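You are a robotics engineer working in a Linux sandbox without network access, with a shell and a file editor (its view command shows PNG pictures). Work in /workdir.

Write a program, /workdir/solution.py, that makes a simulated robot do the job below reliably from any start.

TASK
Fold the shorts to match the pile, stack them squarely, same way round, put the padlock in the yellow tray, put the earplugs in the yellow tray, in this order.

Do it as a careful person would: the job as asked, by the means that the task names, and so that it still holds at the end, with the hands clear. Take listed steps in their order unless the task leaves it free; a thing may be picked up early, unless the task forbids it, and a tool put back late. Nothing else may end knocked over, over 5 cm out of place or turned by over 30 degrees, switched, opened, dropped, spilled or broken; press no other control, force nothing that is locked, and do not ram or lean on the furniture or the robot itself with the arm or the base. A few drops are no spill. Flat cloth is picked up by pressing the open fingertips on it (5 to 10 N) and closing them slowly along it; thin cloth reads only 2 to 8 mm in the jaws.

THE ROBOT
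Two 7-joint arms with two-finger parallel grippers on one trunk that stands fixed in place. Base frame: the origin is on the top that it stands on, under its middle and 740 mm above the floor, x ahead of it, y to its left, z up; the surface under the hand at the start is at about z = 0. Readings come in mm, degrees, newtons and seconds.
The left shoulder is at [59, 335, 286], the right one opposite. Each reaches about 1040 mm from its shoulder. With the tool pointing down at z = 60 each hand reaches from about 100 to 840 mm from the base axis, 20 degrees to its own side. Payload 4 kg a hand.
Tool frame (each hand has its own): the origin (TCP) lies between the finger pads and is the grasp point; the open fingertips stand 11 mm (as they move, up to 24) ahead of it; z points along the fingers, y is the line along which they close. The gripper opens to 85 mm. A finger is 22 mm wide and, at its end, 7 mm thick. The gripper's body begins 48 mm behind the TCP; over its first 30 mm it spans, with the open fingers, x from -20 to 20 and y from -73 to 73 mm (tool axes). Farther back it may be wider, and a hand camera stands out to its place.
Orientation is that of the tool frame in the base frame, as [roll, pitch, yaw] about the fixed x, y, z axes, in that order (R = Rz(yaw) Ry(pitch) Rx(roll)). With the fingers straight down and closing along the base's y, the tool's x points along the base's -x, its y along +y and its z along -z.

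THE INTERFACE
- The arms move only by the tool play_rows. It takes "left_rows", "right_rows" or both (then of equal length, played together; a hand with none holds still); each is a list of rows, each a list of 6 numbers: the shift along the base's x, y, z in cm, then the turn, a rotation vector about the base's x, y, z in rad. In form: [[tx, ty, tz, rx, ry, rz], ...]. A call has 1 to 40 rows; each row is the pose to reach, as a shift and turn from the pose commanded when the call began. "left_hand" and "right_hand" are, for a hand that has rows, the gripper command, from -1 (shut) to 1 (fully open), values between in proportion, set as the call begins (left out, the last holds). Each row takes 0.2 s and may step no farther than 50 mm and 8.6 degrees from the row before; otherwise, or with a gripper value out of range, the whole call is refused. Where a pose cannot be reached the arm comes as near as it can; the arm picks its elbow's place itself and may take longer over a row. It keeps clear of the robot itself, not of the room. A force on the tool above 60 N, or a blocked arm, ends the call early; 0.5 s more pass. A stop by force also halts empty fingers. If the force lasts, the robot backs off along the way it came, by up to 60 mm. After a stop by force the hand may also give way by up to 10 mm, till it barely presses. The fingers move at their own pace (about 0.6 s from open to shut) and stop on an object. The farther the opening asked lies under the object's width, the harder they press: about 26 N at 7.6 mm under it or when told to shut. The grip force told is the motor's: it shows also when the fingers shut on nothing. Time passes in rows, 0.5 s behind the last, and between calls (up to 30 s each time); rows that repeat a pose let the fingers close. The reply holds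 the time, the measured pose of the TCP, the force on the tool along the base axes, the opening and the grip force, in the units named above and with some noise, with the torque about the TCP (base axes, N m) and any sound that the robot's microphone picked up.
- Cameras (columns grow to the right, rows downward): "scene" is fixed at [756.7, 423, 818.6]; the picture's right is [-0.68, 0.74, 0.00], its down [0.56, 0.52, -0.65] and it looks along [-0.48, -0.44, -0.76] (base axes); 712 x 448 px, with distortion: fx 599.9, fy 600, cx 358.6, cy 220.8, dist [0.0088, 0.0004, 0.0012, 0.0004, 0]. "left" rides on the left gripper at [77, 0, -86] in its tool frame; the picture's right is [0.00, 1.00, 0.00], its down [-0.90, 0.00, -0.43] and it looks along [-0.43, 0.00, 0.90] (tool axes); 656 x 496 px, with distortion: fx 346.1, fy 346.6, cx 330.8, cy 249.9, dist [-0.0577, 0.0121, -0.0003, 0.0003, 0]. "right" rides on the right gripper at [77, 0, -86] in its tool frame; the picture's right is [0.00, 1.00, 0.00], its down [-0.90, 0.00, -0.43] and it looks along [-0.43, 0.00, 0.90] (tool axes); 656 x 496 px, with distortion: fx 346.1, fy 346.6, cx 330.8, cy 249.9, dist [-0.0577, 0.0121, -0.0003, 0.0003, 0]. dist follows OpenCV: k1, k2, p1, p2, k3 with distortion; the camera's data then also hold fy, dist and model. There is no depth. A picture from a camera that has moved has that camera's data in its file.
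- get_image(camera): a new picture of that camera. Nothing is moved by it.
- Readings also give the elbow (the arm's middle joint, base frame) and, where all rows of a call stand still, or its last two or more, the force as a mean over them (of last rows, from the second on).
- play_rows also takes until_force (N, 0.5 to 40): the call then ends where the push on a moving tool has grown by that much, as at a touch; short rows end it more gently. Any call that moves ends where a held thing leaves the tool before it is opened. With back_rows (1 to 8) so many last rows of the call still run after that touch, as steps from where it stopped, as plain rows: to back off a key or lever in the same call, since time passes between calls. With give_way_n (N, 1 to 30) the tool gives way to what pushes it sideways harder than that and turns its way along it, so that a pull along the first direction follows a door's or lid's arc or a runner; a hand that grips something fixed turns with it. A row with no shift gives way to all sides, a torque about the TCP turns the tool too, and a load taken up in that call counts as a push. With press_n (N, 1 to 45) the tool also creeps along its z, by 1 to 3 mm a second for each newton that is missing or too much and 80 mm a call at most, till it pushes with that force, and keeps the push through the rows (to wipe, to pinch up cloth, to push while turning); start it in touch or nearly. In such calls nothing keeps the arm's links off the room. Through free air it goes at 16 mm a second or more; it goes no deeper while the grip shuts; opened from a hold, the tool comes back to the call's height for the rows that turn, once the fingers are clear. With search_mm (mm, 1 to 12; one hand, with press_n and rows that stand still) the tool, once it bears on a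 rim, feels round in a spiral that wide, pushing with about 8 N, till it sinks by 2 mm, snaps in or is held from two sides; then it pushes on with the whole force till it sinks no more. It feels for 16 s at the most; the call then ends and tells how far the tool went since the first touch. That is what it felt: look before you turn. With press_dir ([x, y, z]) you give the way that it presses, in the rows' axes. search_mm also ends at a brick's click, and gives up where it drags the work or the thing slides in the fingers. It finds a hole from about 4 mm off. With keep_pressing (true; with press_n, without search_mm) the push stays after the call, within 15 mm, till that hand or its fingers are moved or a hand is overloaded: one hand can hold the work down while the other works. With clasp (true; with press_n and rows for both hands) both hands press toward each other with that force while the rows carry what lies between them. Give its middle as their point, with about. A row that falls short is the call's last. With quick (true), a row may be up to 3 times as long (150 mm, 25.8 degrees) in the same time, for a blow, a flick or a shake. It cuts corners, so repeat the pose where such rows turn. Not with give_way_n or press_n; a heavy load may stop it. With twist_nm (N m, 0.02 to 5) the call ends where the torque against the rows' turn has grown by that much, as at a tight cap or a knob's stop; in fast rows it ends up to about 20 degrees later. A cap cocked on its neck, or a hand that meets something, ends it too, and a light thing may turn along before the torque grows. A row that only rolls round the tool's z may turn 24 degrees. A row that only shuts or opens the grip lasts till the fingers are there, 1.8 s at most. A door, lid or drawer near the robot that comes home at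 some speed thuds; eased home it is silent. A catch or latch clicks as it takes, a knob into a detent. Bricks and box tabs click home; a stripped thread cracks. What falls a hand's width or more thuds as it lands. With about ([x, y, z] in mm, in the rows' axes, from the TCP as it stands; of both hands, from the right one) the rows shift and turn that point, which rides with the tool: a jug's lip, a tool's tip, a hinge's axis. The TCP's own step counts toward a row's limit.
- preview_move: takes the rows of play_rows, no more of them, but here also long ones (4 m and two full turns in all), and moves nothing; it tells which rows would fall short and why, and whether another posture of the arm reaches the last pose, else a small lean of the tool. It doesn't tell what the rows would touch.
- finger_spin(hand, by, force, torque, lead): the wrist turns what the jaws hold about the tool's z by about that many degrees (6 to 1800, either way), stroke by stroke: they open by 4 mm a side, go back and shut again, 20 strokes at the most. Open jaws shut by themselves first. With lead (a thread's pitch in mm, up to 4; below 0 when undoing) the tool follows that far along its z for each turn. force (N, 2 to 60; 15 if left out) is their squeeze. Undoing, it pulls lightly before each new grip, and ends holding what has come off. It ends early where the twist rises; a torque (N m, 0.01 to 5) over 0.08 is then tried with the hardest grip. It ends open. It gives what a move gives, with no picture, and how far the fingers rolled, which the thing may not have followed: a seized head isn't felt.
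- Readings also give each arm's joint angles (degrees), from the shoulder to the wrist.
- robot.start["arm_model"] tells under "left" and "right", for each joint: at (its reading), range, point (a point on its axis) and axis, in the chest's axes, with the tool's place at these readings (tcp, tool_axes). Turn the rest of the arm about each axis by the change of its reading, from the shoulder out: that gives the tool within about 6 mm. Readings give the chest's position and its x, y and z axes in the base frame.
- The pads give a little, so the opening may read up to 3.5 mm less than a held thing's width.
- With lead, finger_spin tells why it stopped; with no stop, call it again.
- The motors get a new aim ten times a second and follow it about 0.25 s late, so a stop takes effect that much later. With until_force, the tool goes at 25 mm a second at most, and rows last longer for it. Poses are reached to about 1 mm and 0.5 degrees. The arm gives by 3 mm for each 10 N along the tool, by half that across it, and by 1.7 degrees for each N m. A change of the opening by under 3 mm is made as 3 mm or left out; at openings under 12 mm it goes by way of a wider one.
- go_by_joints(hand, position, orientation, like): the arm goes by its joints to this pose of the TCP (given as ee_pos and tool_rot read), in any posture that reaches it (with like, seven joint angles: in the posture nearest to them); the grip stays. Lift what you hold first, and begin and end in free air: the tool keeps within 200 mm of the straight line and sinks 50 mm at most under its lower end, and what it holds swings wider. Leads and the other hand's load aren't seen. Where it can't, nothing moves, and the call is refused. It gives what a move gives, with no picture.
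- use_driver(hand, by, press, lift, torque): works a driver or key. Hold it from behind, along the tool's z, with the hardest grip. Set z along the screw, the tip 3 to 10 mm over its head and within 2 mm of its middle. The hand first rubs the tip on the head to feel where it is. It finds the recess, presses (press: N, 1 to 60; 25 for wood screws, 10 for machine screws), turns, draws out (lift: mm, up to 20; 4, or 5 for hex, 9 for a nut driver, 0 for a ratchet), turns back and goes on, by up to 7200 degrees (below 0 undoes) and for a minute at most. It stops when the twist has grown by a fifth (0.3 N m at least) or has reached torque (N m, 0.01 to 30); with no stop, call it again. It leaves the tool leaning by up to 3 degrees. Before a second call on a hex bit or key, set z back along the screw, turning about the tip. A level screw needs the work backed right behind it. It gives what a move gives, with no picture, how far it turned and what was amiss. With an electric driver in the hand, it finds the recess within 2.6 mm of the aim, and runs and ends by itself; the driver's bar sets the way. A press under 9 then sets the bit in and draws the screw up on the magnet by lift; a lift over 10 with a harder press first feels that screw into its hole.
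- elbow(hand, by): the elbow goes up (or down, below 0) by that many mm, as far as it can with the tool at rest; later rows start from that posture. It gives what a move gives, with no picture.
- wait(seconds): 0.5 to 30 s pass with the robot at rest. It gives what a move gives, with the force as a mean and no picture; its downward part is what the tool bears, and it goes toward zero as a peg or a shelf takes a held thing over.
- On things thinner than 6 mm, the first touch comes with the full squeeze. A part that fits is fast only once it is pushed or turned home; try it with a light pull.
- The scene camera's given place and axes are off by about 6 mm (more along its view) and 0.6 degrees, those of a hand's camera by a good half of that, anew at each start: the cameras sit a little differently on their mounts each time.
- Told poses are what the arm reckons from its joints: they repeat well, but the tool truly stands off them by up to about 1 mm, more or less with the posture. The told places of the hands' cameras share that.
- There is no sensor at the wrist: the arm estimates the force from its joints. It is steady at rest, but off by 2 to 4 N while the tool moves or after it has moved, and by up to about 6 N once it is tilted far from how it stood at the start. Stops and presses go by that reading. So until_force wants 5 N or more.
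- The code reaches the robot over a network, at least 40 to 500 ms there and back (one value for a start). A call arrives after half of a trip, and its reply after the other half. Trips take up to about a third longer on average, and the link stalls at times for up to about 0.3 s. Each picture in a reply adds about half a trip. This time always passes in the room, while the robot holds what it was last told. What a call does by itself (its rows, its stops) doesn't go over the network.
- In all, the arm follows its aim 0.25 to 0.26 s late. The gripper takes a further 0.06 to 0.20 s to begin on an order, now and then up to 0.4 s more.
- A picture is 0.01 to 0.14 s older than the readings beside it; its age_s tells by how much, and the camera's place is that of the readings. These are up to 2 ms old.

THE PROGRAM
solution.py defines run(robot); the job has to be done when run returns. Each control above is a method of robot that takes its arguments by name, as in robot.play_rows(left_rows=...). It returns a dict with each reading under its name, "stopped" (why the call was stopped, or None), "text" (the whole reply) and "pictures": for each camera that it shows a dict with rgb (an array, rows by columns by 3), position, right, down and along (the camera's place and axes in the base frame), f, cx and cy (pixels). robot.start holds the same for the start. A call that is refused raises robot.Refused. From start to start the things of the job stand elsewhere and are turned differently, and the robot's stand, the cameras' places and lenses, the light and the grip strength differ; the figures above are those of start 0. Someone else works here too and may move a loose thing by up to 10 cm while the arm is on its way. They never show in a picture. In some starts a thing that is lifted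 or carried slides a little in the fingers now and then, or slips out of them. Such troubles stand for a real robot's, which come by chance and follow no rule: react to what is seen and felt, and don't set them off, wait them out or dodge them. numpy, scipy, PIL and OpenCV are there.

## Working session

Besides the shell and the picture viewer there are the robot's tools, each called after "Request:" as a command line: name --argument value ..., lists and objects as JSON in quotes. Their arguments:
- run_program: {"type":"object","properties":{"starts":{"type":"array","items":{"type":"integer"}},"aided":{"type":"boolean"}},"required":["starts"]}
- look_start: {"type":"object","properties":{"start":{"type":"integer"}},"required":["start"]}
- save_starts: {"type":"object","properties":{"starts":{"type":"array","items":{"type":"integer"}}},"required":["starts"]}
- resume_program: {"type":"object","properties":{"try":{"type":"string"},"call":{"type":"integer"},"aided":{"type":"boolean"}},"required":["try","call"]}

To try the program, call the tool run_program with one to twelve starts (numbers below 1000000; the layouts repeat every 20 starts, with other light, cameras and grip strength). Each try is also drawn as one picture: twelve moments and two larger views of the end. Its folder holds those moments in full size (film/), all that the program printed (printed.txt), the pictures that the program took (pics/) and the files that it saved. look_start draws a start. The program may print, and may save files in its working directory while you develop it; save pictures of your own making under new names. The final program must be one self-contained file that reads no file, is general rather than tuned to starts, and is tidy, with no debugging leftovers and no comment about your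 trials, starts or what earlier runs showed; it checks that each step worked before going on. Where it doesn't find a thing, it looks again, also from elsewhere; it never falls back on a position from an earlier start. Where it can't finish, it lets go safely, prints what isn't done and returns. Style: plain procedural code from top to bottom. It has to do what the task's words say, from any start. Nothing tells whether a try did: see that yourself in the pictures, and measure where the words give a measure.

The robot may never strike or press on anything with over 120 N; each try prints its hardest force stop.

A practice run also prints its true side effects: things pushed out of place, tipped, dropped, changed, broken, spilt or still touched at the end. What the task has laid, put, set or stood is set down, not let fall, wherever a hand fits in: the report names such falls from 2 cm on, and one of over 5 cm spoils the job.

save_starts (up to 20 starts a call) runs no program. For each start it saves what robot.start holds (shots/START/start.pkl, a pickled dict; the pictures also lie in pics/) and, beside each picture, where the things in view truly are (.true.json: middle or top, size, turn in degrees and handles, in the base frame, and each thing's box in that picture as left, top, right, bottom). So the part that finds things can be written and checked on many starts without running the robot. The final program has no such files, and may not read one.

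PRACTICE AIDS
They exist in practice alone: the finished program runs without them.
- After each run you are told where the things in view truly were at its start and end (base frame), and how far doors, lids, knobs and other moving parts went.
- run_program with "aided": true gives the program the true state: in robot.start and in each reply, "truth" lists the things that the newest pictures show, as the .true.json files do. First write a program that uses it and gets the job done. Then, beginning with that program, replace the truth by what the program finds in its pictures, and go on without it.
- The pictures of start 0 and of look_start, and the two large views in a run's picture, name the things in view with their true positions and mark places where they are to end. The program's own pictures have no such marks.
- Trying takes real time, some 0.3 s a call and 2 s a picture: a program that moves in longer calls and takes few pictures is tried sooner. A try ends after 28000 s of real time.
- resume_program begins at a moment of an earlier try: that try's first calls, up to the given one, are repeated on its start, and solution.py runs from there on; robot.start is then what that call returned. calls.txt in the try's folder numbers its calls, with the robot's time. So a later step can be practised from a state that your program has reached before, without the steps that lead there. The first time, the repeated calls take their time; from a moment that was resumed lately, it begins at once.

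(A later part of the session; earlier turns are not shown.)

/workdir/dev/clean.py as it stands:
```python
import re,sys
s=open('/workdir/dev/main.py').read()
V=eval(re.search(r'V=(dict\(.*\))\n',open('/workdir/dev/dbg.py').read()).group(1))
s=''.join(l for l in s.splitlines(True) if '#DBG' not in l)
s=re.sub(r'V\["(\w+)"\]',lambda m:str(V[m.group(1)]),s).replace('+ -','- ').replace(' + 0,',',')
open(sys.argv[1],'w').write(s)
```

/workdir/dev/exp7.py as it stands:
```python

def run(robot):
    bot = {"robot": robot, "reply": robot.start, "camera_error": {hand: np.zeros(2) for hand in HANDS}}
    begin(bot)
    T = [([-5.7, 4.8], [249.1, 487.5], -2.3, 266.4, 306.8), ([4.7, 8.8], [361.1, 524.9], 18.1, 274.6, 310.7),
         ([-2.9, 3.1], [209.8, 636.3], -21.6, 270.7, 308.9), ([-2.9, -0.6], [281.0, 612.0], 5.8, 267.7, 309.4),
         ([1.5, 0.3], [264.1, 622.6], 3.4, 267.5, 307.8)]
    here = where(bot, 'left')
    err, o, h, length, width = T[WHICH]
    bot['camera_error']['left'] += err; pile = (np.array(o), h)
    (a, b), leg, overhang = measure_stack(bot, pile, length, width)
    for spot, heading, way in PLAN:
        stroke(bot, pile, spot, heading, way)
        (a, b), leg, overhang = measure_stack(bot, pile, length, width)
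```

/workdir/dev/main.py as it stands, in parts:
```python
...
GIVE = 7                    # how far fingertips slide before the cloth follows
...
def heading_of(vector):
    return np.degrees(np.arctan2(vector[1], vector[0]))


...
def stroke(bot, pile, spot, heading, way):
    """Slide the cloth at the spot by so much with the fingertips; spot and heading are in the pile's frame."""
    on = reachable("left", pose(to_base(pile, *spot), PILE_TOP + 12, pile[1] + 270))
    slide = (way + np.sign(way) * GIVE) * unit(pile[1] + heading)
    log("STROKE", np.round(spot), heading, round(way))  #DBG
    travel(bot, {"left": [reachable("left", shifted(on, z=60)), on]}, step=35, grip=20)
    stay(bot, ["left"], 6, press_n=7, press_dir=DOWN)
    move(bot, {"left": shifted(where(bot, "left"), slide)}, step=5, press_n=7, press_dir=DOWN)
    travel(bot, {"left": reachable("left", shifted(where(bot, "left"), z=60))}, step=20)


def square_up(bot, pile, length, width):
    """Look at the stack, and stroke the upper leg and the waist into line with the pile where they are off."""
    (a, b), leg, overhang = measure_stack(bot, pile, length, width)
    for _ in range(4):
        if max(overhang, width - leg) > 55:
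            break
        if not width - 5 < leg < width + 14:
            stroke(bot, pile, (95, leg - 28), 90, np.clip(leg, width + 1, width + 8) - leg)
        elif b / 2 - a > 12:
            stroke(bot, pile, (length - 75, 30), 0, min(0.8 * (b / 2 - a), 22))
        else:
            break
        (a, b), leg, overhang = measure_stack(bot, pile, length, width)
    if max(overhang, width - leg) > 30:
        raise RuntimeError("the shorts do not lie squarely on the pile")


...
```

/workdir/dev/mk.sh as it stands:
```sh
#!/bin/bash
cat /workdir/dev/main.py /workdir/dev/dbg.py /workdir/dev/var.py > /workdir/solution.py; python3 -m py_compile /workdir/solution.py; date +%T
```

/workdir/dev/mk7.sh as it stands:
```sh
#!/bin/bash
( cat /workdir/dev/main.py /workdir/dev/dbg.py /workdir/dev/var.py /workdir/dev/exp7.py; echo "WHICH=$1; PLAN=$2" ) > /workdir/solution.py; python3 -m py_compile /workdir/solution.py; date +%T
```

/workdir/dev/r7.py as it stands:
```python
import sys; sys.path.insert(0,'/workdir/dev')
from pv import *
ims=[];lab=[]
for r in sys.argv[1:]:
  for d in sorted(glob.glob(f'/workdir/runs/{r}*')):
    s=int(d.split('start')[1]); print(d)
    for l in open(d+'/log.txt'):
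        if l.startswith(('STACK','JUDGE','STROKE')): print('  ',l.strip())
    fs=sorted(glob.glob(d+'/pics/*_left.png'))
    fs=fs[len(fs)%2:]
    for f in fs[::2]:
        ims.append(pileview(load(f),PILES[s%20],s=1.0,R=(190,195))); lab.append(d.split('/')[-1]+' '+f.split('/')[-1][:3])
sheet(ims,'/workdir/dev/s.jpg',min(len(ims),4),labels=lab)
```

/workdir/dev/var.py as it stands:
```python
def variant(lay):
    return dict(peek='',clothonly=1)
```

View /workdir/dev/s.jpg

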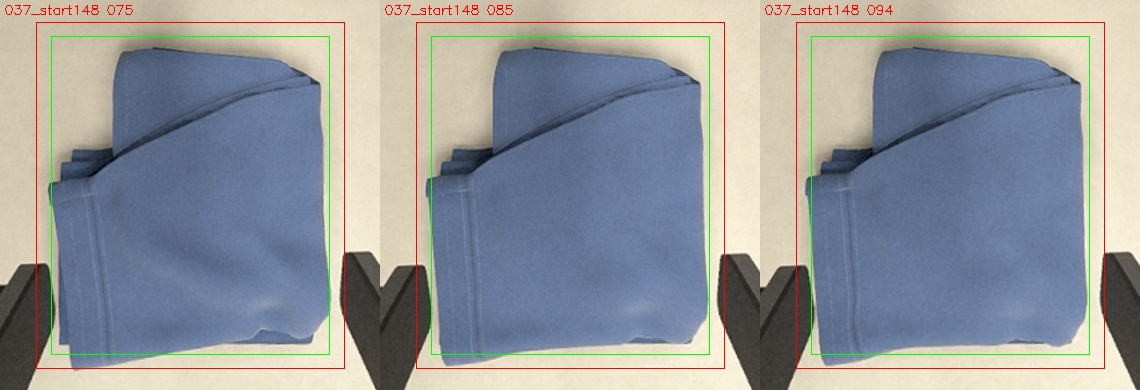

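```bash
cd /workdir && dev/mk7.sh 0 "[((55,60),130,16),((50,120),90,8)]"
```

```text
10:22:01
```

Request:
resume_program --try "036_start148" --call 56 --aided true

```text
start 148: the program ran to its end; ended at 150 s after 20 calls; force stops 0; side effects: none; picture: runs/038_start148/film.png
truly, at the start (base frame, mm): blue work shorts middle [372.0, 95.0, 3.0], its own corners (two of the hem, then the upper outer ends) [[610.0, -222.0, 7.0], [610.0, 412.0, 7.0], [130.0, 293.0, 7.0], [131.0, -100.0, 11.0]], the middle of its top edge [130.0, 95.0, 2.0], 100% lying open; padlock middle [612.0, -283.0, 9.0], turned -137.0 degrees; issue tray top [380.0, -295.0, 4.0], turned 90.0 degrees; earplugs middle [512.0, -266.0, 10.0], turned 79.0 degrees; yellow tray middle [380.0, -295.0, 13.0], turned 90.0 degrees
truly, at the end (base frame, mm): blue work shorts middle [401.0, 620.0, 42.0], its own corners (two of the hem, then the upper outer ends) [[341.0, 780.0, 33.0], [326.0, 792.0, 25.0], [247.0, 663.0, 34.0], [251.0, 662.0, 53.0]], the middle of its top edge [265.0, 480.0, 49.0], 30% lying open; padlock middle [612.0, -283.0, 9.0], turned -137.0 degrees; issue tray top [380.0, -295.0, 4.0], turned 90.0 degrees; earplugs middle [512.0, -266.0, 10.0], turned 79.0 degrees; folded blue shorts middle [387.0, 637.0, 24.0], turned 88.0 degrees; folded blue shorts middle [393.0, 642.0, 8.0], turned 86.0 degrees; yellow tray middle [380.0, -295.0, 13.0], turned 90.0 degrees
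```

```bash
cd /workdir && dev/mk7.sh 1 "[((55,60),130,16),((50,120),90,8)]"
```

```text
10:25:27
```

Request:
resume_program --try "036_start151" --call 61 --aided true

```text
start 151: the program ran to its end; ended at 163 s after 20 calls; force stops 0; side effects: none; picture: runs/039_start151/film.png
truly, at the start (base frame, mm): blue work shorts middle [372.0, 195.0, 3.0], its own corners (two of the hem, then the upper outer ends) [[610.0, -122.0, 7.0], [610.0, 512.0, 7.0], [130.0, 393.0, 7.0], [131.0, 0.0, 11.0]], the middle of its top edge [130.0, 195.0, 2.0], 100% lying open; padlock middle [554.0, -269.0, 9.0], turned -85.0 degrees; issue tray top [380.0, -195.0, 4.0], turned 90.0 degrees; earplugs middle [562.0, -195.0, 10.0], turned 31.0 degrees; yellow tray middle [380.0, -195.0, 13.0], turned 90.0 degrees
truly, at the end (base frame, mm): blue work shorts middle [463.0, 710.0, 41.0], its own corners (two of the hem, then the upper outer ends) [[337.0, 842.0, 33.0], [319.0, 829.0, 33.0], [309.0, 704.0, 34.0], [306.0, 714.0, 45.0]], the middle of its top edge [372.0, 541.0, 52.0], 31% lying open; padlock middle [554.0, -269.0, 9.0], turned -85.0 degrees; issue tray top [380.0, -195.0, 4.0], turned 90.0 degrees; earplugs middle [562.0, -195.0, 10.0], turned 31.0 degrees; folded blue shorts middle [440.0, 718.0, 24.0], turned 108.0 degrees; folded blue shorts middle [443.0, 724.0, 8.0], turned 106.0 degrees; yellow tray middle [380.0, -195.0, 13.0], turned 90.0 degrees
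```

```bash
cd /workdir && python3 dev/r7.py 038 039
```

```text
/workdir/runs/038_start148
   STACK -3.0 9.0 -13.0 -2.0 corner [ 20. -11.] leg -1
   JUDGE [-51,141,33] [-66,153,25] [-141,16,37] [-134,7,55] [-111,-171,42] [17,-17,42] top 68.0 corners [-66,153] [-111,-171] [132,-126] [120,129]
   STROKE [55 60] 130 16
   STACK -5.0 7.0 -9.0 -1.0 corner [13. -6.] leg 0
   JUDGE [-51,141,33] [-66,154,25] [-141,20,34] [-138,17,52] [-116,-164,46] [15,-17,42] top 67.0 corners [-66,154] [-116,-164] [131,-129] [134,119]
   STROKE [ 50 120] 90 8
   STACK -5.0 7.0 -7.0 -1.0 corner [15. -5.] leg 1
   JUDGE [-51,141,33] [-66,153,25] [-141,21,34] [-137,20,53] [-116,-161,49] [15,-17,42] top 67.0 corners [-66,153] [-115,-162] [131,-130] [134,118]
/workdir/runs/039_start151
   STACK 6.0 13.0 -10.0 -3.0 corner [23. -9.] leg -1
   JUDGE [-60,150,33] [-80,144,33] [-128,23,35] [-127,19,51] [-111,-165,49] [22,-18,41] top 60.0 corners [-80,144] [-111,-165] [145,-134] [133,132]
   STROKE [55 60] 130 16
   STACK 2.0 10.0 -0.0 -3.0 corner [16.  2.] leg -1
   JUDGE [-60,149,33] [-81,143,33] [-130,24,34] [-131,30,47] [-118,-154,50] [19,-17,41] top 62.0 corners [-81,143] [-116,-158] [140,-136] [133,131]
   STROKE [ 50 120] 90 8
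   STACK 4.0 11.0 4.0 -3.0 corner [15.  6.] leg 0
   JUDGE [-60,150,33] [-81,143,33] [-129,27,34] [-129,38,45] [-119,-147,52] [19,-15,41] top 63.0 corners [-81,143] [-118,-153] [139,-136] [135,133]
```

View /workdir/dev/s.jpg

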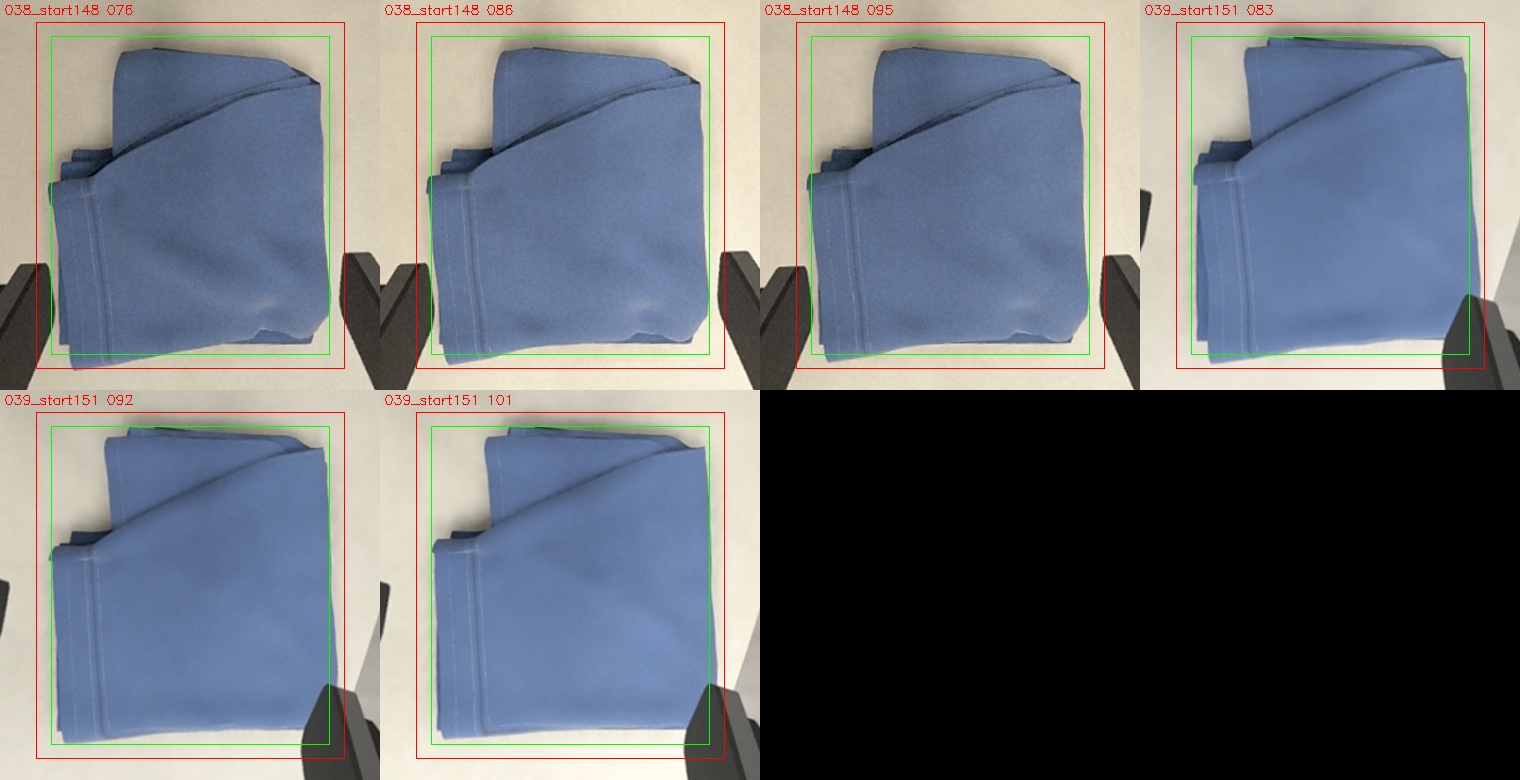

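```bash
cd /workdir && cp dev/main.py dev/main_036.py && python3 - <<'EOF'
s=open('/workdir/dev/main.py').read()
old='''            stroke(bot, pile, (length - 75, 30), 0, min(0.8 * (b / 2 - a), 22))
'''
new=old+'''        elif a - b / 2 > 20:
            stroke(bot, pile, (60, 45), heading_of([-a, -b]), min(0.6 * (a - b / 2), 18))
'''
assert s.count(old)==1
open('/workdir/dev/main.py','w').write(s.replace(old,new))
EOF
grep -n 'V\["' dev/main.py | cut -c1-170
cat > dev/var.py <<'EOF'
def variant(lay):
    return dict(peek='',clothonly=1,wa=11)
EOF
dev/mk.sh
```

```text
477:    ends = {"left": pose(to_base(frame, length - V["ha"], half["hem"] - V["hb"]), 14, heading + 180, -25 * left),
478:            "right": pose(to_base(frame, V["wa"], half["waist"] - V["wb"]), 14, heading + 180, -20 * unit(heading))}
591:        back, aside = run_up + part * (15 - run_up), np.interp(part, [0, 0.3, 1], [0, V["sk"], 0])
592:        stations.append((landing - back * ahead + aside * left, heading, np.interp(part, [0, 1], [fold - V["tc"], LOW + 4])))
622:    end = reachable("left", pose(to_base(goal, V["tu"] * trail, gap - SLACK + V["tv"] * trail), LOW, heading + 270))
694:    fold = length + V["fa"]
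696:    lay_on_pile(bot, held, gap, fold, (to_base(pile, length - V["ga"], width / 2 - middle + SLACK), pile[1]))
10:41:34
```

Request:
run_program --starts '[63,144,146,148,149,150,151,153,155,143]' --aided true

```text
start 63: the program ran to its end; ended at 140 s after 57 calls; force stops 0; side effects: none; picture: runs/040_start63/film.png
truly, at the start (base frame, mm): blue work shorts middle [372.0, 195.0, 3.0], its own corners (two of the hem, then the upper outer ends) [[610.0, -122.0, 7.0], [610.0, 512.0, 7.0], [130.0, 393.0, 7.0], [131.0, 0.0, 11.0]], the middle of its top edge [130.0, 195.0, 2.0], 100% lying open; padlock middle [544.0, -240.0, 9.0], turned 69.0 degrees; issue tray top [380.0, -195.0, 4.0], turned 90.0 degrees; earplugs middle [541.0, -174.0, 10.0], turned 86.0 degrees; yellow tray middle [380.0, -195.0, 13.0], turned 90.0 degrees
truly, at the end (base frame, mm): blue work shorts middle [397.0, 708.0, 42.0], its own corners (two of the hem, then the upper outer ends) [[389.0, 869.0, 33.0], [395.0, 903.0, 25.0], [272.0, 814.0, 38.0], [277.0, 801.0, 54.0]], the middle of its top edge [209.0, 634.0, 47.0], 32% lying open; padlock middle [544.0, -240.0, 9.0], turned 69.0 degrees; issue tray top [380.0, -195.0, 4.0], turned 90.0 degrees; earplugs middle [541.0, -174.0, 10.0], turned 86.0 degrees; folded blue shorts middle [394.0, 732.0, 24.0], turned 69.0 degrees; folded blue shorts middle [401.0, 735.0, 8.0], turned 66.0 degrees; yellow tray middle [380.0, -195.0, 13.0], turned 90.0 degrees

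start 144: the program ran to its end; ended at 159 s after 89 calls; force stops 0; side effects: none; picture: runs/040_start144/film.png
truly, at the start (base frame, mm): blue work shorts middle [372.0, 145.0, 3.0], its own corners (two of the hem, then the upper outer ends) [[610.0, -172.0, 7.0], [610.0, 462.0, 7.0], [130.0, 343.0, 7.0], [131.0, -50.0, 11.0]], the middle of its top edge [130.0, 145.0, 2.0], 100% lying open; padlock middle [522.0, -288.0, 9.0], turned -1.0 degrees; issue tray top [380.0, -245.0, 4.0], turned 90.0 degrees; earplugs middle [591.0, -358.0, 10.0], turned 145.0 degrees; yellow tray middle [380.0, -245.0, 13.0], turned 90.0 degrees
truly, at the end (base frame, mm): blue work shorts middle [474.0, 662.0, 41.0], its own corners (two of the hem, then the upper outer ends) [[408.0, 800.0, 33.0], [399.0, 845.0, 25.0], [324.0, 721.0, 36.0], [327.0, 699.0, 52.0]], the middle of its top edge [328.0, 525.0, 38.0], 32% lying open; padlock middle [522.0, -288.0, 9.0], turned -1.0 degrees; issue tray top [380.0, -245.0, 4.0], turned 90.0 degrees; earplugs middle [591.0, -358.0, 10.0], turned 145.0 degrees; folded blue shorts middle [465.0, 675.0, 24.0], turned 91.0 degrees; folded blue shorts middle [469.0, 681.0, 8.0], turned 89.0 degrees; yellow tray middle [380.0, -245.0, 13.0], turned 90.0 degrees

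start 146: the program ran to its end; ended at 141 s after 57 calls; force stops 0; side effects: none; picture: runs/040_start146/film.png
truly, at the start (base frame, mm): blue work shorts middle [372.0, 195.0, 3.0], its own corners (two of the hem, then the upper outer ends) [[610.0, -122.0, 7.0], [610.0, 512.0, 7.0], [130.0, 393.0, 7.0], [131.0, 0.0, 11.0]], the middle of its top edge [130.0, 195.0, 2.0], 100% lying open; padlock middle [532.0, -194.0, 9.0], turned 55.0 degrees; issue tray top [380.0, -195.0, 4.0], turned 90.0 degrees; earplugs middle [611.0, -229.0, 10.0], turned 0.0 degrees; yellow tray middle [380.0, -195.0, 13.0], turned 90.0 degrees
truly, at the end (base frame, mm): blue work shorts middle [357.0, 706.0, 42.0], its own corners (two of the hem, then the upper outer ends) [[314.0, 868.0, 33.0], [317.0, 894.0, 14.0], [228.0, 782.0, 34.0], [223.0, 773.0, 52.0]], the middle of its top edge [193.0, 595.0, 41.0], 31% lying open; padlock middle [532.0, -194.0, 9.0], turned 55.0 degrees; issue tray top [380.0, -195.0, 4.0], turned 90.0 degrees; earplugs middle [611.0, -229.0, 10.0], turned 0.0 degrees; folded blue shorts middle [352.0, 728.0, 24.0], turned 78.0 degrees; folded blue shorts middle [358.0, 733.0, 8.0], turned 76.0 degrees; yellow tray middle [380.0, -195.0, 13.0], turned 90.0 degrees

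start 148: the program ran to its end; ended at 125 s after 56 calls; force stops 0; side effects: none; picture: runs/040_start148/film.png
truly, at the start (base frame, mm): blue work shorts middle [372.0, 95.0, 3.0], its own corners (two of the hem, then the upper outer ends) [[610.0, -222.0, 7.0], [610.0, 412.0, 7.0], [130.0, 293.0, 7.0], [131.0, -100.0, 11.0]], the middle of its top edge [130.0, 95.0, 2.0], 100% lying open; padlock middle [612.0, -283.0, 9.0], turned -137.0 degrees; issue tray top [380.0, -295.0, 4.0], turned 90.0 degrees; earplugs middle [512.0, -266.0, 10.0], turned 79.0 degrees; yellow tray middle [380.0, -295.0, 13.0], turned 90.0 degrees
truly, at the end (base frame, mm): blue work shorts middle [402.0, 623.0, 42.0], its own corners (two of the hem, then the upper outer ends) [[336.0, 789.0, 33.0], [307.0, 780.0, 13.0], [269.0, 690.0, 36.0], [257.0, 665.0, 48.0]], the middle of its top edge [261.0, 496.0, 34.0], 30% lying open; padlock middle [612.0, -283.0, 9.0], turned -137.0 degrees; issue tray top [380.0, -295.0, 4.0], turned 90.0 degrees; earplugs middle [512.0, -266.0, 10.0], turned 79.0 degrees; folded blue shorts middle [388.0, 636.0, 24.0], turned 88.0 degrees; folded blue shorts middle [393.0, 642.0, 8.0], turned 86.0 degrees; yellow tray middle [380.0, -295.0, 13.0], turned 90.0 degrees

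start 149: the program ran to its end; ended at 128 s after 65 calls; force stops 0; side effects: none; picture: runs/040_start149/film.png
truly, at the start (base frame, mm): blue work shorts middle [372.0, 195.0, 3.0], its own corners (two of the hem, then the upper outer ends) [[610.0, -122.0, 7.0], [610.0, 512.0, 7.0], [130.0, 393.0, 7.0], [131.0, 0.0, 11.0]], the middle of its top edge [130.0, 195.0, 2.0], 100% lying open; padlock middle [591.0, -268.0, 9.0], turned -6.0 degrees; issue tray top [380.0, -195.0, 4.0], turned 90.0 degrees; earplugs middle [514.0, -188.0, 10.0], turned -129.0 degrees; yellow tray middle [380.0, -195.0, 13.0], turned 90.0 degrees
truly, at the end (base frame, mm): blue work shorts middle [385.0, 715.0, 41.0], its own corners (two of the hem, then the upper outer ends) [[361.0, 882.0, 34.0], [352.0, 901.0, 22.0], [260.0, 807.0, 36.0], [265.0, 805.0, 54.0]], the middle of its top edge [204.0, 632.0, 49.0], 31% lying open; padlock middle [591.0, -268.0, 9.0], turned -6.0 degrees; issue tray top [380.0, -195.0, 4.0], turned 90.0 degrees; earplugs middle [514.0, -188.0, 10.0], turned -129.0 degrees; folded blue shorts middle [377.0, 733.0, 24.0], turned 74.0 degrees; folded blue shorts middle [383.0, 737.0, 8.0], turned 71.0 degrees; yellow tray middle [380.0, -195.0, 13.0], turned 90.0 degrees

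start 150: the program ran to its end; ended at 140 s after 65 calls; force stops 0; side effects: none; picture: runs/040_start150/film.png
truly, at the start (base frame, mm): blue work shorts middle [372.0, 195.0, 3.0], its own corners (two of the hem, then the upper outer ends) [[610.0, -122.0, 7.0], [610.0, 512.0, 7.0], [130.0, 393.0, 7.0], [131.0, 0.0, 11.0]], the middle of its top edge [130.0, 195.0, 2.0], 100% lying open; padlock middle [580.0, -224.0, 9.0], turned 19.0 degrees; issue tray top [380.0, -195.0, 4.0], turned 90.0 degrees; earplugs middle [495.0, -201.0, 10.0], turned -168.0 degrees; yellow tray middle [380.0, -195.0, 13.0], turned 90.0 degrees
truly, at the end (base frame, mm): blue work shorts middle [464.0, 678.0, 42.0], its own corners (two of the hem, then the upper outer ends) [[389.0, 826.0, 33.0], [370.0, 852.0, 27.0], [317.0, 740.0, 36.0], [338.0, 730.0, 60.0]], the middle of its top edge [320.0, 552.0, 47.0], 31% lying open; padlock middle [580.0, -224.0, 9.0], turned 19.0 degrees; issue tray top [380.0, -195.0, 4.0], turned 90.0 degrees; earplugs middle [495.0, -201.0, 10.0], turned -168.0 degrees; folded blue shorts middle [453.0, 696.0, 24.0], turned 90.0 degrees; folded blue shorts middle [458.0, 701.0, 8.0], turned 87.0 degrees; yellow tray middle [380.0, -195.0, 13.0], turned 90.0 degrees

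start 151: the program ran to its end; ended at 130 s after 65 calls; force stops 0; side effects: none; picture: runs/040_start151/film.png
truly, at the start (base frame, mm): blue work shorts middle [372.0, 195.0, 3.0], its own corners (two of the hem, then the upper outer ends) [[610.0, -122.0, 7.0], [610.0, 512.0, 7.0], [130.0, 393.0, 7.0], [131.0, 0.0, 11.0]], the middle of its top edge [130.0, 195.0, 2.0], 100% lying open; padlock middle [554.0, -269.0, 9.0], turned -85.0 degrees; issue tray top [380.0, -195.0, 4.0], turned 90.0 degrees; earplugs middle [562.0, -195.0, 10.0], turned 31.0 degrees; yellow tray middle [380.0, -195.0, 13.0], turned 90.0 degrees
truly, at the end (base frame, mm): blue work shorts middle [463.0, 712.0, 41.0], its own corners (two of the hem, then the upper outer ends) [[336.0, 836.0, 32.0], [319.0, 842.0, 34.0], [311.0, 707.0, 35.0], [311.0, 705.0, 53.0]], the middle of its top edge [382.0, 534.0, 47.0], 31% lying open; padlock middle [554.0, -269.0, 9.0], turned -85.0 degrees; issue tray top [380.0, -195.0, 4.0], turned 90.0 degrees; earplugs middle [562.0, -195.0, 10.0], turned 31.0 degrees; folded blue shorts middle [440.0, 717.0, 24.0], turned 108.0 degrees; folded blue shorts middle [443.0, 724.0, 8.0], turned 106.0 degrees; yellow tray middle [380.0, -195.0, 13.0], turned 90.0 degrees

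start 153: the program ran to its end; ended at 133 s after 65 calls; force stops 0; side effects: none; picture: runs/040_start153/film.png
truly, at the start (base frame, mm): blue work shorts middle [372.0, 195.0, 3.0], its own corners (two of the hem, then the upper outer ends) [[610.0, -122.0, 7.0], [610.0, 512.0, 7.0], [130.0, 393.0, 7.0], [131.0, 0.0, 11.0]], the middle of its top edge [130.0, 195.0, 2.0], 100% lying open; padlock middle [520.0, -165.0, 9.0], turned -173.0 degrees; issue tray top [380.0, -195.0, 4.0], turned 90.0 degrees; earplugs middle [576.0, -249.0, 10.0], turned 38.0 degrees; yellow tray middle [380.0, -195.0, 13.0], turned 90.0 degrees
truly, at the end (base frame, mm): blue work shorts middle [380.0, 681.0, 42.0], its own corners (two of the hem, then the upper outer ends) [[274.0, 813.0, 33.0], [258.0, 834.0, 24.0], [230.0, 709.0, 36.0], [232.0, 694.0, 55.0]], the middle of its top edge [268.0, 519.0, 41.0], 30% lying open; padlock middle [520.0, -165.0, 9.0], turned -173.0 degrees; issue tray top [380.0, -195.0, 4.0], turned 90.0 degrees; earplugs middle [576.0, -249.0, 10.0], turned 38.0 degrees; folded blue shorts middle [362.0, 694.0, 24.0], turned 98.0 degrees; folded blue shorts middle [366.0, 701.0, 8.0], turned 96.0 degrees; yellow tray middle [380.0, -195.0, 13.0], turned 90.0 degrees

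start 155: the program ran to its end; ended at 125 s after 57 calls; force stops 0; side effects: none; picture: runs/040_start155/film.png
truly, at the start (base frame, mm): blue work shorts middle [372.0, 295.0, 3.0], its own corners (two of the hem, then the upper outer ends) [[610.0, -22.0, 7.0], [610.0, 612.0, 7.0], [130.0, 493.0, 7.0], [131.0, 100.0, 11.0]], the middle of its top edge [130.0, 295.0, 2.0], 100% lying open; padlock middle [510.0, -99.0, 9.0], turned 86.0 degrees; issue tray top [380.0, -95.0, 4.0], turned 90.0 degrees; earplugs middle [495.0, -232.0, 10.0], turned -135.0 degrees; yellow tray middle [380.0, -95.0, 13.0], turned 90.0 degrees
truly, at the end (base frame, mm): blue work shorts middle [439.0, 778.0, 41.0], its own corners (two of the hem, then the upper outer ends) [[364.0, 933.0, 33.0], [349.0, 940.0, 22.0], [284.0, 824.0, 35.0], [299.0, 813.0, 56.0]], the middle of its top edge [301.0, 634.0, 47.0], 31% lying open; padlock middle [510.0, -99.0, 9.0], turned 86.0 degrees; issue tray top [380.0, -95.0, 4.0], turned 90.0 degrees; earplugs middle [495.0, -232.0, 10.0], turned -135.0 degrees; folded blue shorts middle [432.0, 794.0, 24.0], turned 94.0 degrees; folded blue shorts middle [436.0, 800.0, 8.0], turned 92.0 degrees; yellow tray middle [380.0, -95.0, 13.0], turned 90.0 degrees

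start 143: the program ran to its end; ended at 138 s after 65 calls; force stops 0; side effects: none; picture: runs/040_start143/film.png
truly, at the start (base frame, mm): blue work shorts middle [372.0, 195.0, 3.0], its own corners (two of the hem, then the upper outer ends) [[610.0, -122.0, 7.0], [610.0, 512.0, 7.0], [130.0, 393.0, 7.0], [131.0, 0.0, 11.0]], the middle of its top edge [130.0, 195.0, 2.0], 100% lying open; padlock middle [544.0, -240.0, 9.0], turned 69.0 degrees; issue tray top [380.0, -195.0, 4.0], turned 90.0 degrees; earplugs middle [541.0, -174.0, 10.0], turned 86.0 degrees; yellow tray middle [380.0, -195.0, 13.0], turned 90.0 degrees
truly, at the end (base frame, mm): blue work shorts middle [399.0, 712.0, 42.0], its own corners (two of the hem, then the upper outer ends) [[390.0, 879.0, 33.0], [390.0, 906.0, 21.0], [286.0, 799.0, 33.0], [276.0, 809.0, 46.0]], the middle of its top edge [218.0, 632.0, 46.0], 31% lying open; padlock middle [544.0, -240.0, 9.0], turned 69.0 degrees; issue tray top [380.0, -195.0, 4.0], turned 90.0 degrees; earplugs middle [541.0, -174.0, 10.0], turned 86.0 degrees; folded blue shorts middle [394.0, 732.0, 24.0], turned 69.0 degrees; folded blue shorts middle [400.0, 735.0, 8.0], turned 66.0 degrees; yellow tray middle [380.0, -195.0, 13.0], turned 90.0 degrees
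```

```bash
cd /workdir && cp dev/clean_036.py solution.py && python3 dev/sq.py 040
```

```text
63 
   -5 4 -4 3 corner [-1 -2] leg 5 | hem 126 160 waist [-143, 33] [-134, 22] neck [-138, -158] W 318 fold 139 top 63
143 
   2 6 -13 4 corner [ 18 -13] leg 7 | hem 137 162 waist [-123, 18] [-133, 17] neck [-119, -165] W 327 fold 135 top 64
       STROKE [60 45] 145.4978574411105 15
   -2 2 -2 4 corner [10 -1] leg 7 | hem 136 161 waist [-125, 24] [-138, 30] neck [-128, -156] W 317 fold 134 top 67
144 
   -5 5 3 15 corner [-5  9] leg 18 | hem 130 173 waist [-139, 49] [-138, 26] neck [-140, -148] W 321 fold 130 top 63
       STROKE [ 95 297] 90 -10
   -5 5 3 15 corner [-5  9] leg 17 | hem 128 173 waist [-139, 49] [-138, 27] neck [-140, -147] W 320 fold 129 top 63
       STROKE [ 95 296] 90 -9
   -5 5 3 13 corner [-5  9] leg 16 | hem 127 172 waist [-139, 49] [-138, 26] neck [-140, -148] W 320 fold 129 top 63
       STROKE [ 95 295] 90 -8
   -5 5 3 13 corner [-5  9] leg 16 | hem 126 172 waist [-140, 49] [-138, 26] neck [-141, -148] W 320 fold 128 top 63
       STROKE [ 95 295] 90 -8
   -5 5 3 13 corner [-3  7] leg 15 | hem 126 171 waist [-140, 48] [-138, 26] neck [-140, -148] W 319 fold 128 top 63
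146 
   -5 0 -6 2 corner [ 7 -6] leg 3 | hem 129 155 waist [-133, 27] [-136, 17] neck [-128, -163] W 318 fold 133 top 66
148 
   2 7 2 -2 corner [11  6] leg 0 | hem 151 141 waist [-121, 50] [-132, 24] neck [-122, -144] W 304 fold 136 top 64
149 
   -3 5 4 -2 corner [-1  4] leg -11 | hem 139 144 waist [-131, 34] [-126, 34] neck [-139, -149] W 295 fold 139 top 61
       STROKE [ 95 269] 90 12
   -2 5 6 0 corner [-1 11] leg 2 | hem 139 155 waist [-133, 39] [-128, 38] neck [-138, -145] W 305 fold 140 top 62
150 
   -5 4 1 -3 corner [-5 19] leg 0 | hem 130 157 waist [-138, 50] [-118, 46] neck [-143, -135] W 309 fold 124 top 62
       STROKE [191  30] 0 11
   2 6 3 -4 corner [6 9] leg -1 | hem 130 156 waist [-136, 44] [-115, 34] neck [-133, -144] W 306 fold 125 top 62
151 
   7 13 -11 -5 corner [ 24 -10] leg -15 | hem 139 139 waist [-125, 20] [-126, 18] neck [-109, -167] W 306 fold 139 top 60
       STROKE [ 95 268] 90 16
   5 11 -1 -0 corner [ 8 12] leg 0 | hem 145 156 waist [-126, 30] [-126, 28] neck [-112, -156] W 312 fold 133 top 61
153 
   1 7 -9 -5 corner [17 -8] leg -14 | hem 129 142 waist [-129, 26] [-128, 11] neck [-116, -167] W 309 fold 135 top 63
       STROKE [ 95 271] 90 15
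   1 5 -3 -3 corner [16 -2] leg -2 | hem 130 153 waist [-129, 33] [-129, 18] neck [-117, -160] W 313 fold 132 top 64
155 
   -7 2 3 -3 corner [-5  7] leg -2 | hem 143 151 waist [-146, 40] [-131, 28] neck [-142, -150] W 301 fold 137 top 64
```

View /workdir/dev/s.jpg

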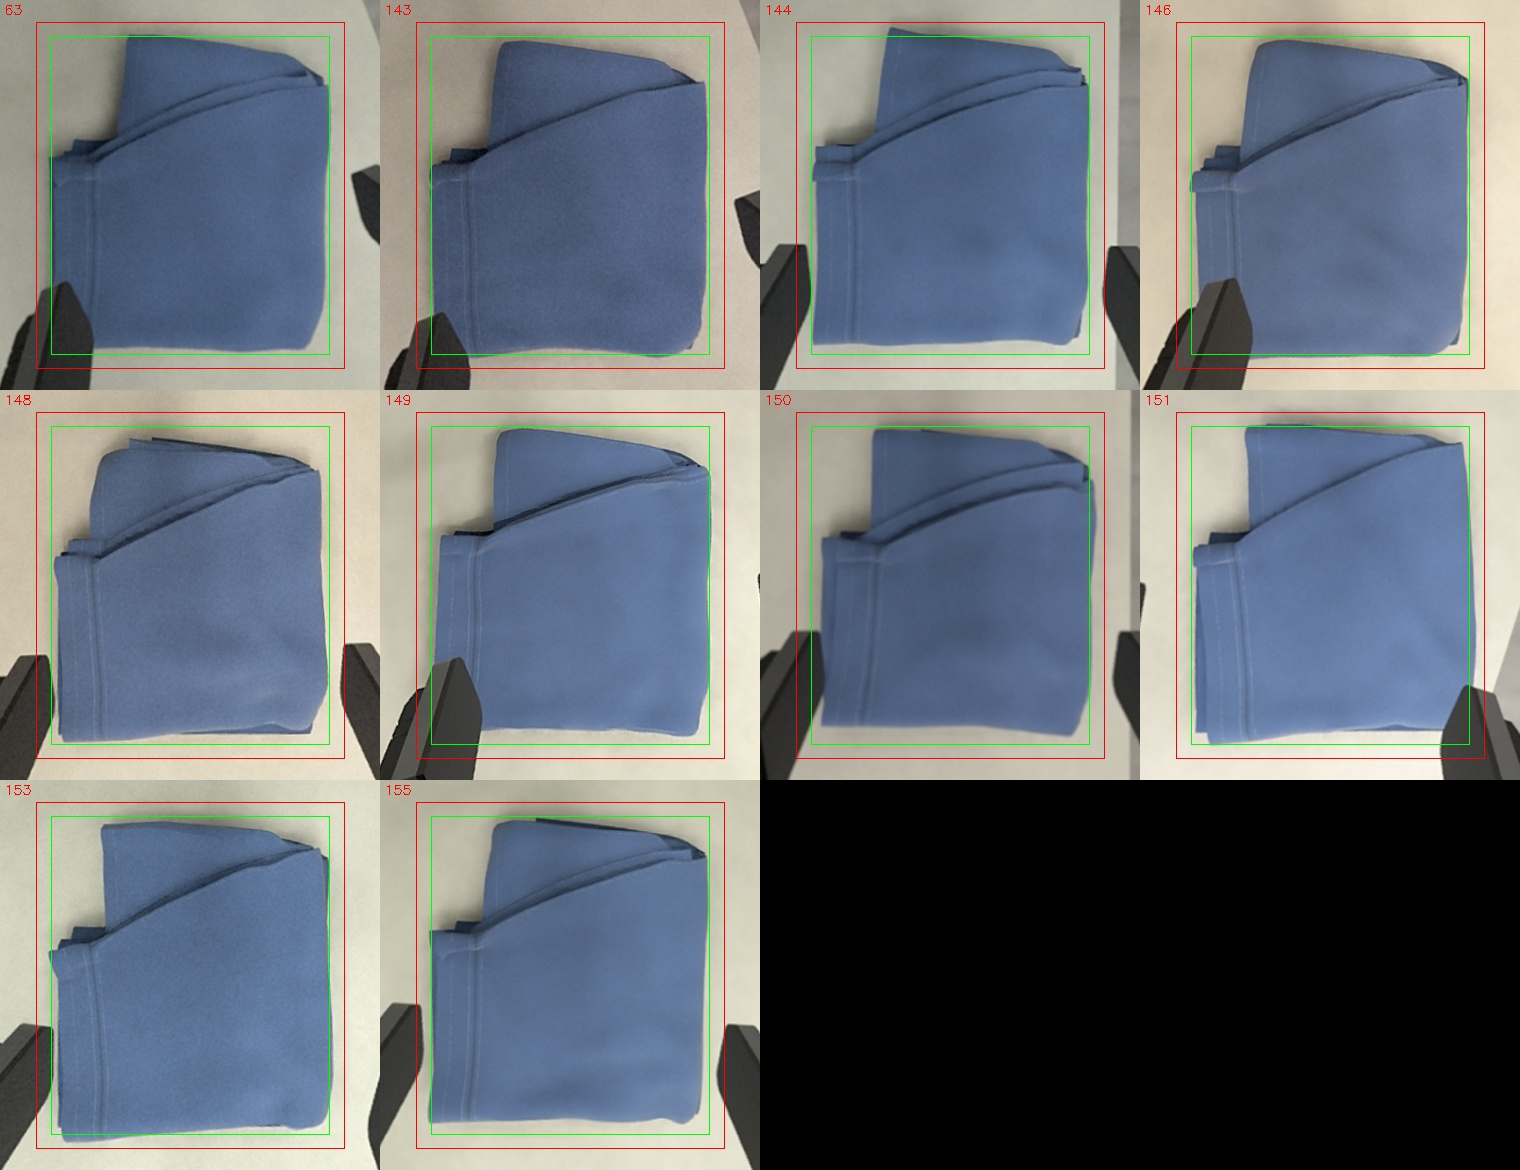

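```bash
cd /workdir && grep -E "CALIB|^PILE|STACK|HALF|DRAG" runs/040_start144/log.txt; grep -n -B6 -m1 "^STACK" runs/040_start144/log.txt | cut -c1-150; grep -A7 -m1 "^STROKE" runs/040_start144/log.txt | cut -c1-190; grep -h -A0 -E "^STROKE.* 90 -" runs/0[23]*/log.txt | head; grep -l -E "^STROKE.* 90 -" runs/0[23]*/log.txt
```

```text
CALIB left [ 0.6 -1.1]
PILE [333.6 516.5] 2.3 270.7 306.6 73576
HALF [127.9 134.7] 0.2 0.517 [-7. -4.] 237 324.0
DRAG 35 260
STACK -5.0 5.0 3.0 15.0 corner [-5.  9.] leg 18
STACK -5.0 5.0 3.0 15.0 corner [-5.  9.] leg 17
STACK -5.0 5.0 3.0 13.0 corner [-5.  9.] leg 16
STACK -5.0 5.0 3.0 13.0 corner [-5.  9.] leg 16
STACK -5.0 5.0 3.0 13.0 corner [-3.  7.] leg 15
69-#54 t112.9 survey l [463.1,720.6,324.3] [-90,0,16] F[-0.1,1.6,-0.4] o85.1 g0.0 j[-20,28,30,68,-2,76,-44] e[245,403,657]
70-#55 pic left 
71-   TRUTH [474,663,41] [[408,805,33],[395,848,23],[324,723,36],[326,700,52]] 63 [327,526,38]
72-   TPILE [464.0, 676.0, 24.0] 91.0
73-#56 t114.5 survey l [462.0,670.8,355.2] [-90,0,-10] F[1.0,-1.7,2.5] o85.1 g0.1 j[-36,38,23,41,-21,111,-40] e[268,491,615]
74-#57 pic left 
75:STACK -5.0 5.0 3.0 15.0 corner [-5.  9.] leg 18
STROKE [ 95. 297.] 90 -10
#58 t117.4 stroke l [417.3,817.7,44.6] [-88,0,0] F[-0.3,0.5,0.3] o19.8 g0.0 j[-43,54,23,69,-21,61,-25] e[306,567,531]
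#59 t119.2 stroke l [417.2,817.4,37.3] [-88,0,0] F[-2.3,-2.5,6.9] o19.8 g0.1 j[-43,55,23,69,-22,60,-24] e[306,570,527]
#60 t120.5 stroke l [417.5,802.7,37.5] [-88,0,0] F[0.1,4.6,7.1] o20.1 g0.1 j[-42,53,23,73,-21,58,-25] e[308,558,537]
#61 t121.9 stroke l [418.1,799.5,93.2] [-88,0,0] F[0.4,0.2,-0.8] o20.1 g0.1 j[-41,49,24,70,-20,65,-26] e[296,543,561]
#62 t123.7 survey l [461.4,720.9,324.6] [-90,0,16] F[0.3,-1.2,-0.3] o84.7 g0.0 j[-18,28,33,68,-4,76,-44] e[247,399,656]
#63 pic left 
   TRUTH [474,662,41] [[408,802,33],[395,847,24],[324,722,36],[326,700,52]] 63 [327,526,38]
```

```bash
cd /workdir && sed -i 's/(\[1.5, 0.3\], \[264.1, 622.6\], 3.4, 267.5, 307.8)\]/([0.6, -1.1], [333.6, 516.5], 2.3, 270.7, 306.6)]/' dev/exp7.py && dev/mk7.sh 4 "[((110,245),90,-14),((170,280),90,-14),((100,290),90,-28)]"
```

```text
11:03:52
```

Request:
resume_program --try "040_start144" --call 53 --aided true

```text
start 144: the program ran to its end; ended at 151 s after 28 calls; force stops 0; side effects: none; picture: runs/041_start144/film.png
truly, at the start (base frame, mm): blue work shorts middle [372.0, 145.0, 3.0], its own corners (two of the hem, then the upper outer ends) [[610.0, -172.0, 7.0], [610.0, 462.0, 7.0], [130.0, 343.0, 7.0], [131.0, -50.0, 11.0]], the middle of its top edge [130.0, 145.0, 2.0], 100% lying open; padlock middle [522.0, -288.0, 9.0], turned -1.0 degrees; issue tray top [380.0, -245.0, 4.0], turned 90.0 degrees; earplugs middle [591.0, -358.0, 10.0], turned 145.0 degrees; yellow tray middle [380.0, -245.0, 13.0], turned 90.0 degrees
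truly, at the end (base frame, mm): blue work shorts middle [474.0, 661.0, 42.0], its own corners (two of the hem, then the upper outer ends) [[407.0, 792.0, 33.0], [393.0, 827.0, 32.0], [325.0, 723.0, 36.0], [327.0, 700.0, 52.0]], the middle of its top edge [327.0, 525.0, 38.0], 31% lying open; padlock middle [522.0, -288.0, 9.0], turned -1.0 degrees; issue tray top [380.0, -245.0, 4.0], turned 90.0 degrees; earplugs middle [591.0, -358.0, 10.0], turned 145.0 degrees; folded blue shorts middle [465.0, 675.0, 24.0], turned 91.0 degrees; folded blue shorts middle [469.0, 681.0, 8.0], turned 89.0 degrees; yellow tray middle [380.0, -245.0, 13.0], turned 90.0 degrees
```

```bash
cd /workdir && cp dev/clean_036.py solution.py; python3 dev/r7.py 041
```

```text
/workdir/runs/041_start144
   STACK -5.0 5.0 3.0 15.0 corner [-5.  9.] leg 18
   JUDGE [-54,130,33] [-66,173,23] [-139,49,36] [-138,26,52] [-140,-148,38] [10,-13,41] top 63.0 corners [-66,173] [-140,-148] [119,-142] [130,126]
   STROKE [110 245] 90 -14
   STACK -5.0 5.0 3.0 7.0 corner [-5.  9.] leg 11
   JUDGE [-54,131,33] [-72,164,32] [-138,50,36] [-137,27,52] [-140,-147,38] [10,-13,41] top 63.0 corners [-72,164] [-140,-147] [119,-142] [126,127]
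   STROKE [170 280] 90 -14
   STACK -5.0 5.0 3.0 9.0 corner [-5.  9.] leg 12
   JUDGE [-54,131,33] [-66,167,29] [-139,50,36] [-138,27,52] [-141,-147,38] [9,-14,41] top 63.0 corners [-66,167] [-141,-147] [118,-142] [125,127]
   STROKE [100 290] 90 -28
   STACK -5.0 5.0 3.0 -2.0 corner [-5.  9.] leg -2
   JUDGE [-56,118,33] [-69,153,32] [-139,50,36] [-138,27,52] [-141,-148,38] [9,-14,42] top 63.0 corners [-69,153] [-141,-148] [118,-143] [126,126]
```

View /workdir/dev/s.jpg

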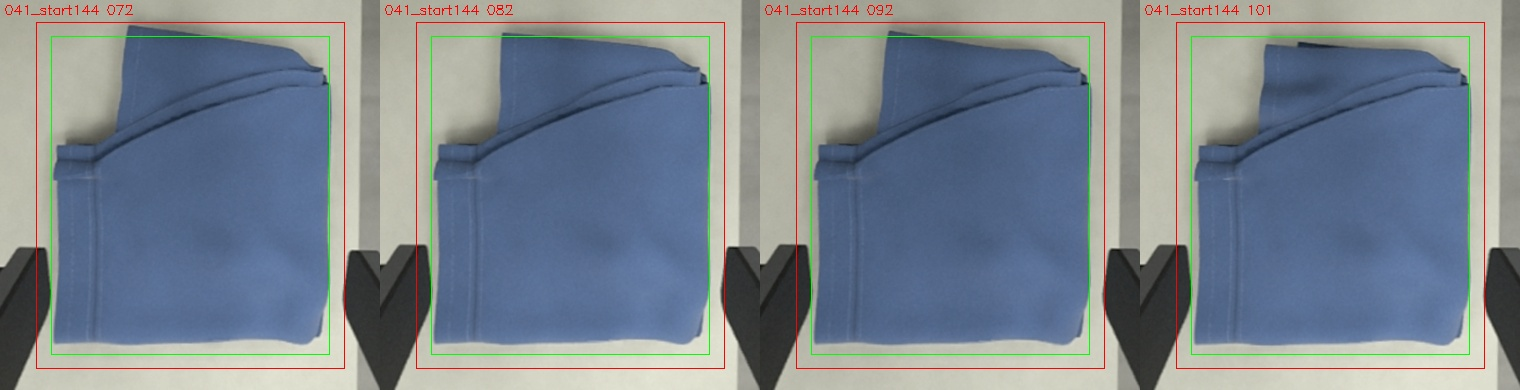

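```bash
cd /workdir && python3 - <<'EOF'
s=open('/workdir/dev/main.py').read()
old='''        if not width - 5 < leg < width + 14:
            stroke(bot, pile, (95, leg - 28), 90, np.clip(leg, width + 1, width + 8) - leg)
'''
new='''        if leg < width - 5:
            stroke(bot, pile, (95, leg - 28), 90, width + 1 - leg)
        elif leg > width + 12:
            stroke(bot, pile, (110, width - 60), 270, leg - width - 2)
'''
assert s.count(old)==1; s=s.replace(old,new)
old='slide = (way + np.sign(way) * GIVE) * unit'
assert s.count(old)==1; s=s.replace(old,'slide = (way + GIVE) * unit')
open('/workdir/dev/main.py','w').write(s)
EOF
sed -i 's/wa=16/wa=11/' dev/dbg.py && python3 dev/clean.py /workdir/solution.py && cp solution.py dev/clean_042.py && diff dev/clean_036.py solution.py; python3 -m py_compile solution.py; awk 'length>120' solution.py
```

```text
471c471
<             "right": pose(to_base(frame, 16, half["waist"] - 38), 14, heading + 180, -20 * unit(heading))}
---
>             "right": pose(to_base(frame, 11, half["waist"] - 38), 14, heading + 180, -20 * unit(heading))}
644c644
<     slide = (way + np.sign(way) * GIVE) * unit(pile[1] + heading)
---
>     slide = (way + GIVE) * unit(pile[1] + heading)
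657,658c657,660
<         if not width - 5 < leg < width + 14:
<             stroke(bot, pile, (95, leg - 28), 90, np.clip(leg, width + 1, width + 8) - leg)
---
>         if leg < width - 5:
>             stroke(bot, pile, (95, leg - 28), 90, width + 1 - leg)
>         elif leg > width + 12:
>             stroke(bot, pile, (110, width - 60), 270, leg - width - 2)
660a663,664
>         elif a - b / 2 > 20:
>             stroke(bot, pile, (60, 45), heading_of([-a, -b]), min(0.6 * (a - b / 2), 18))
```

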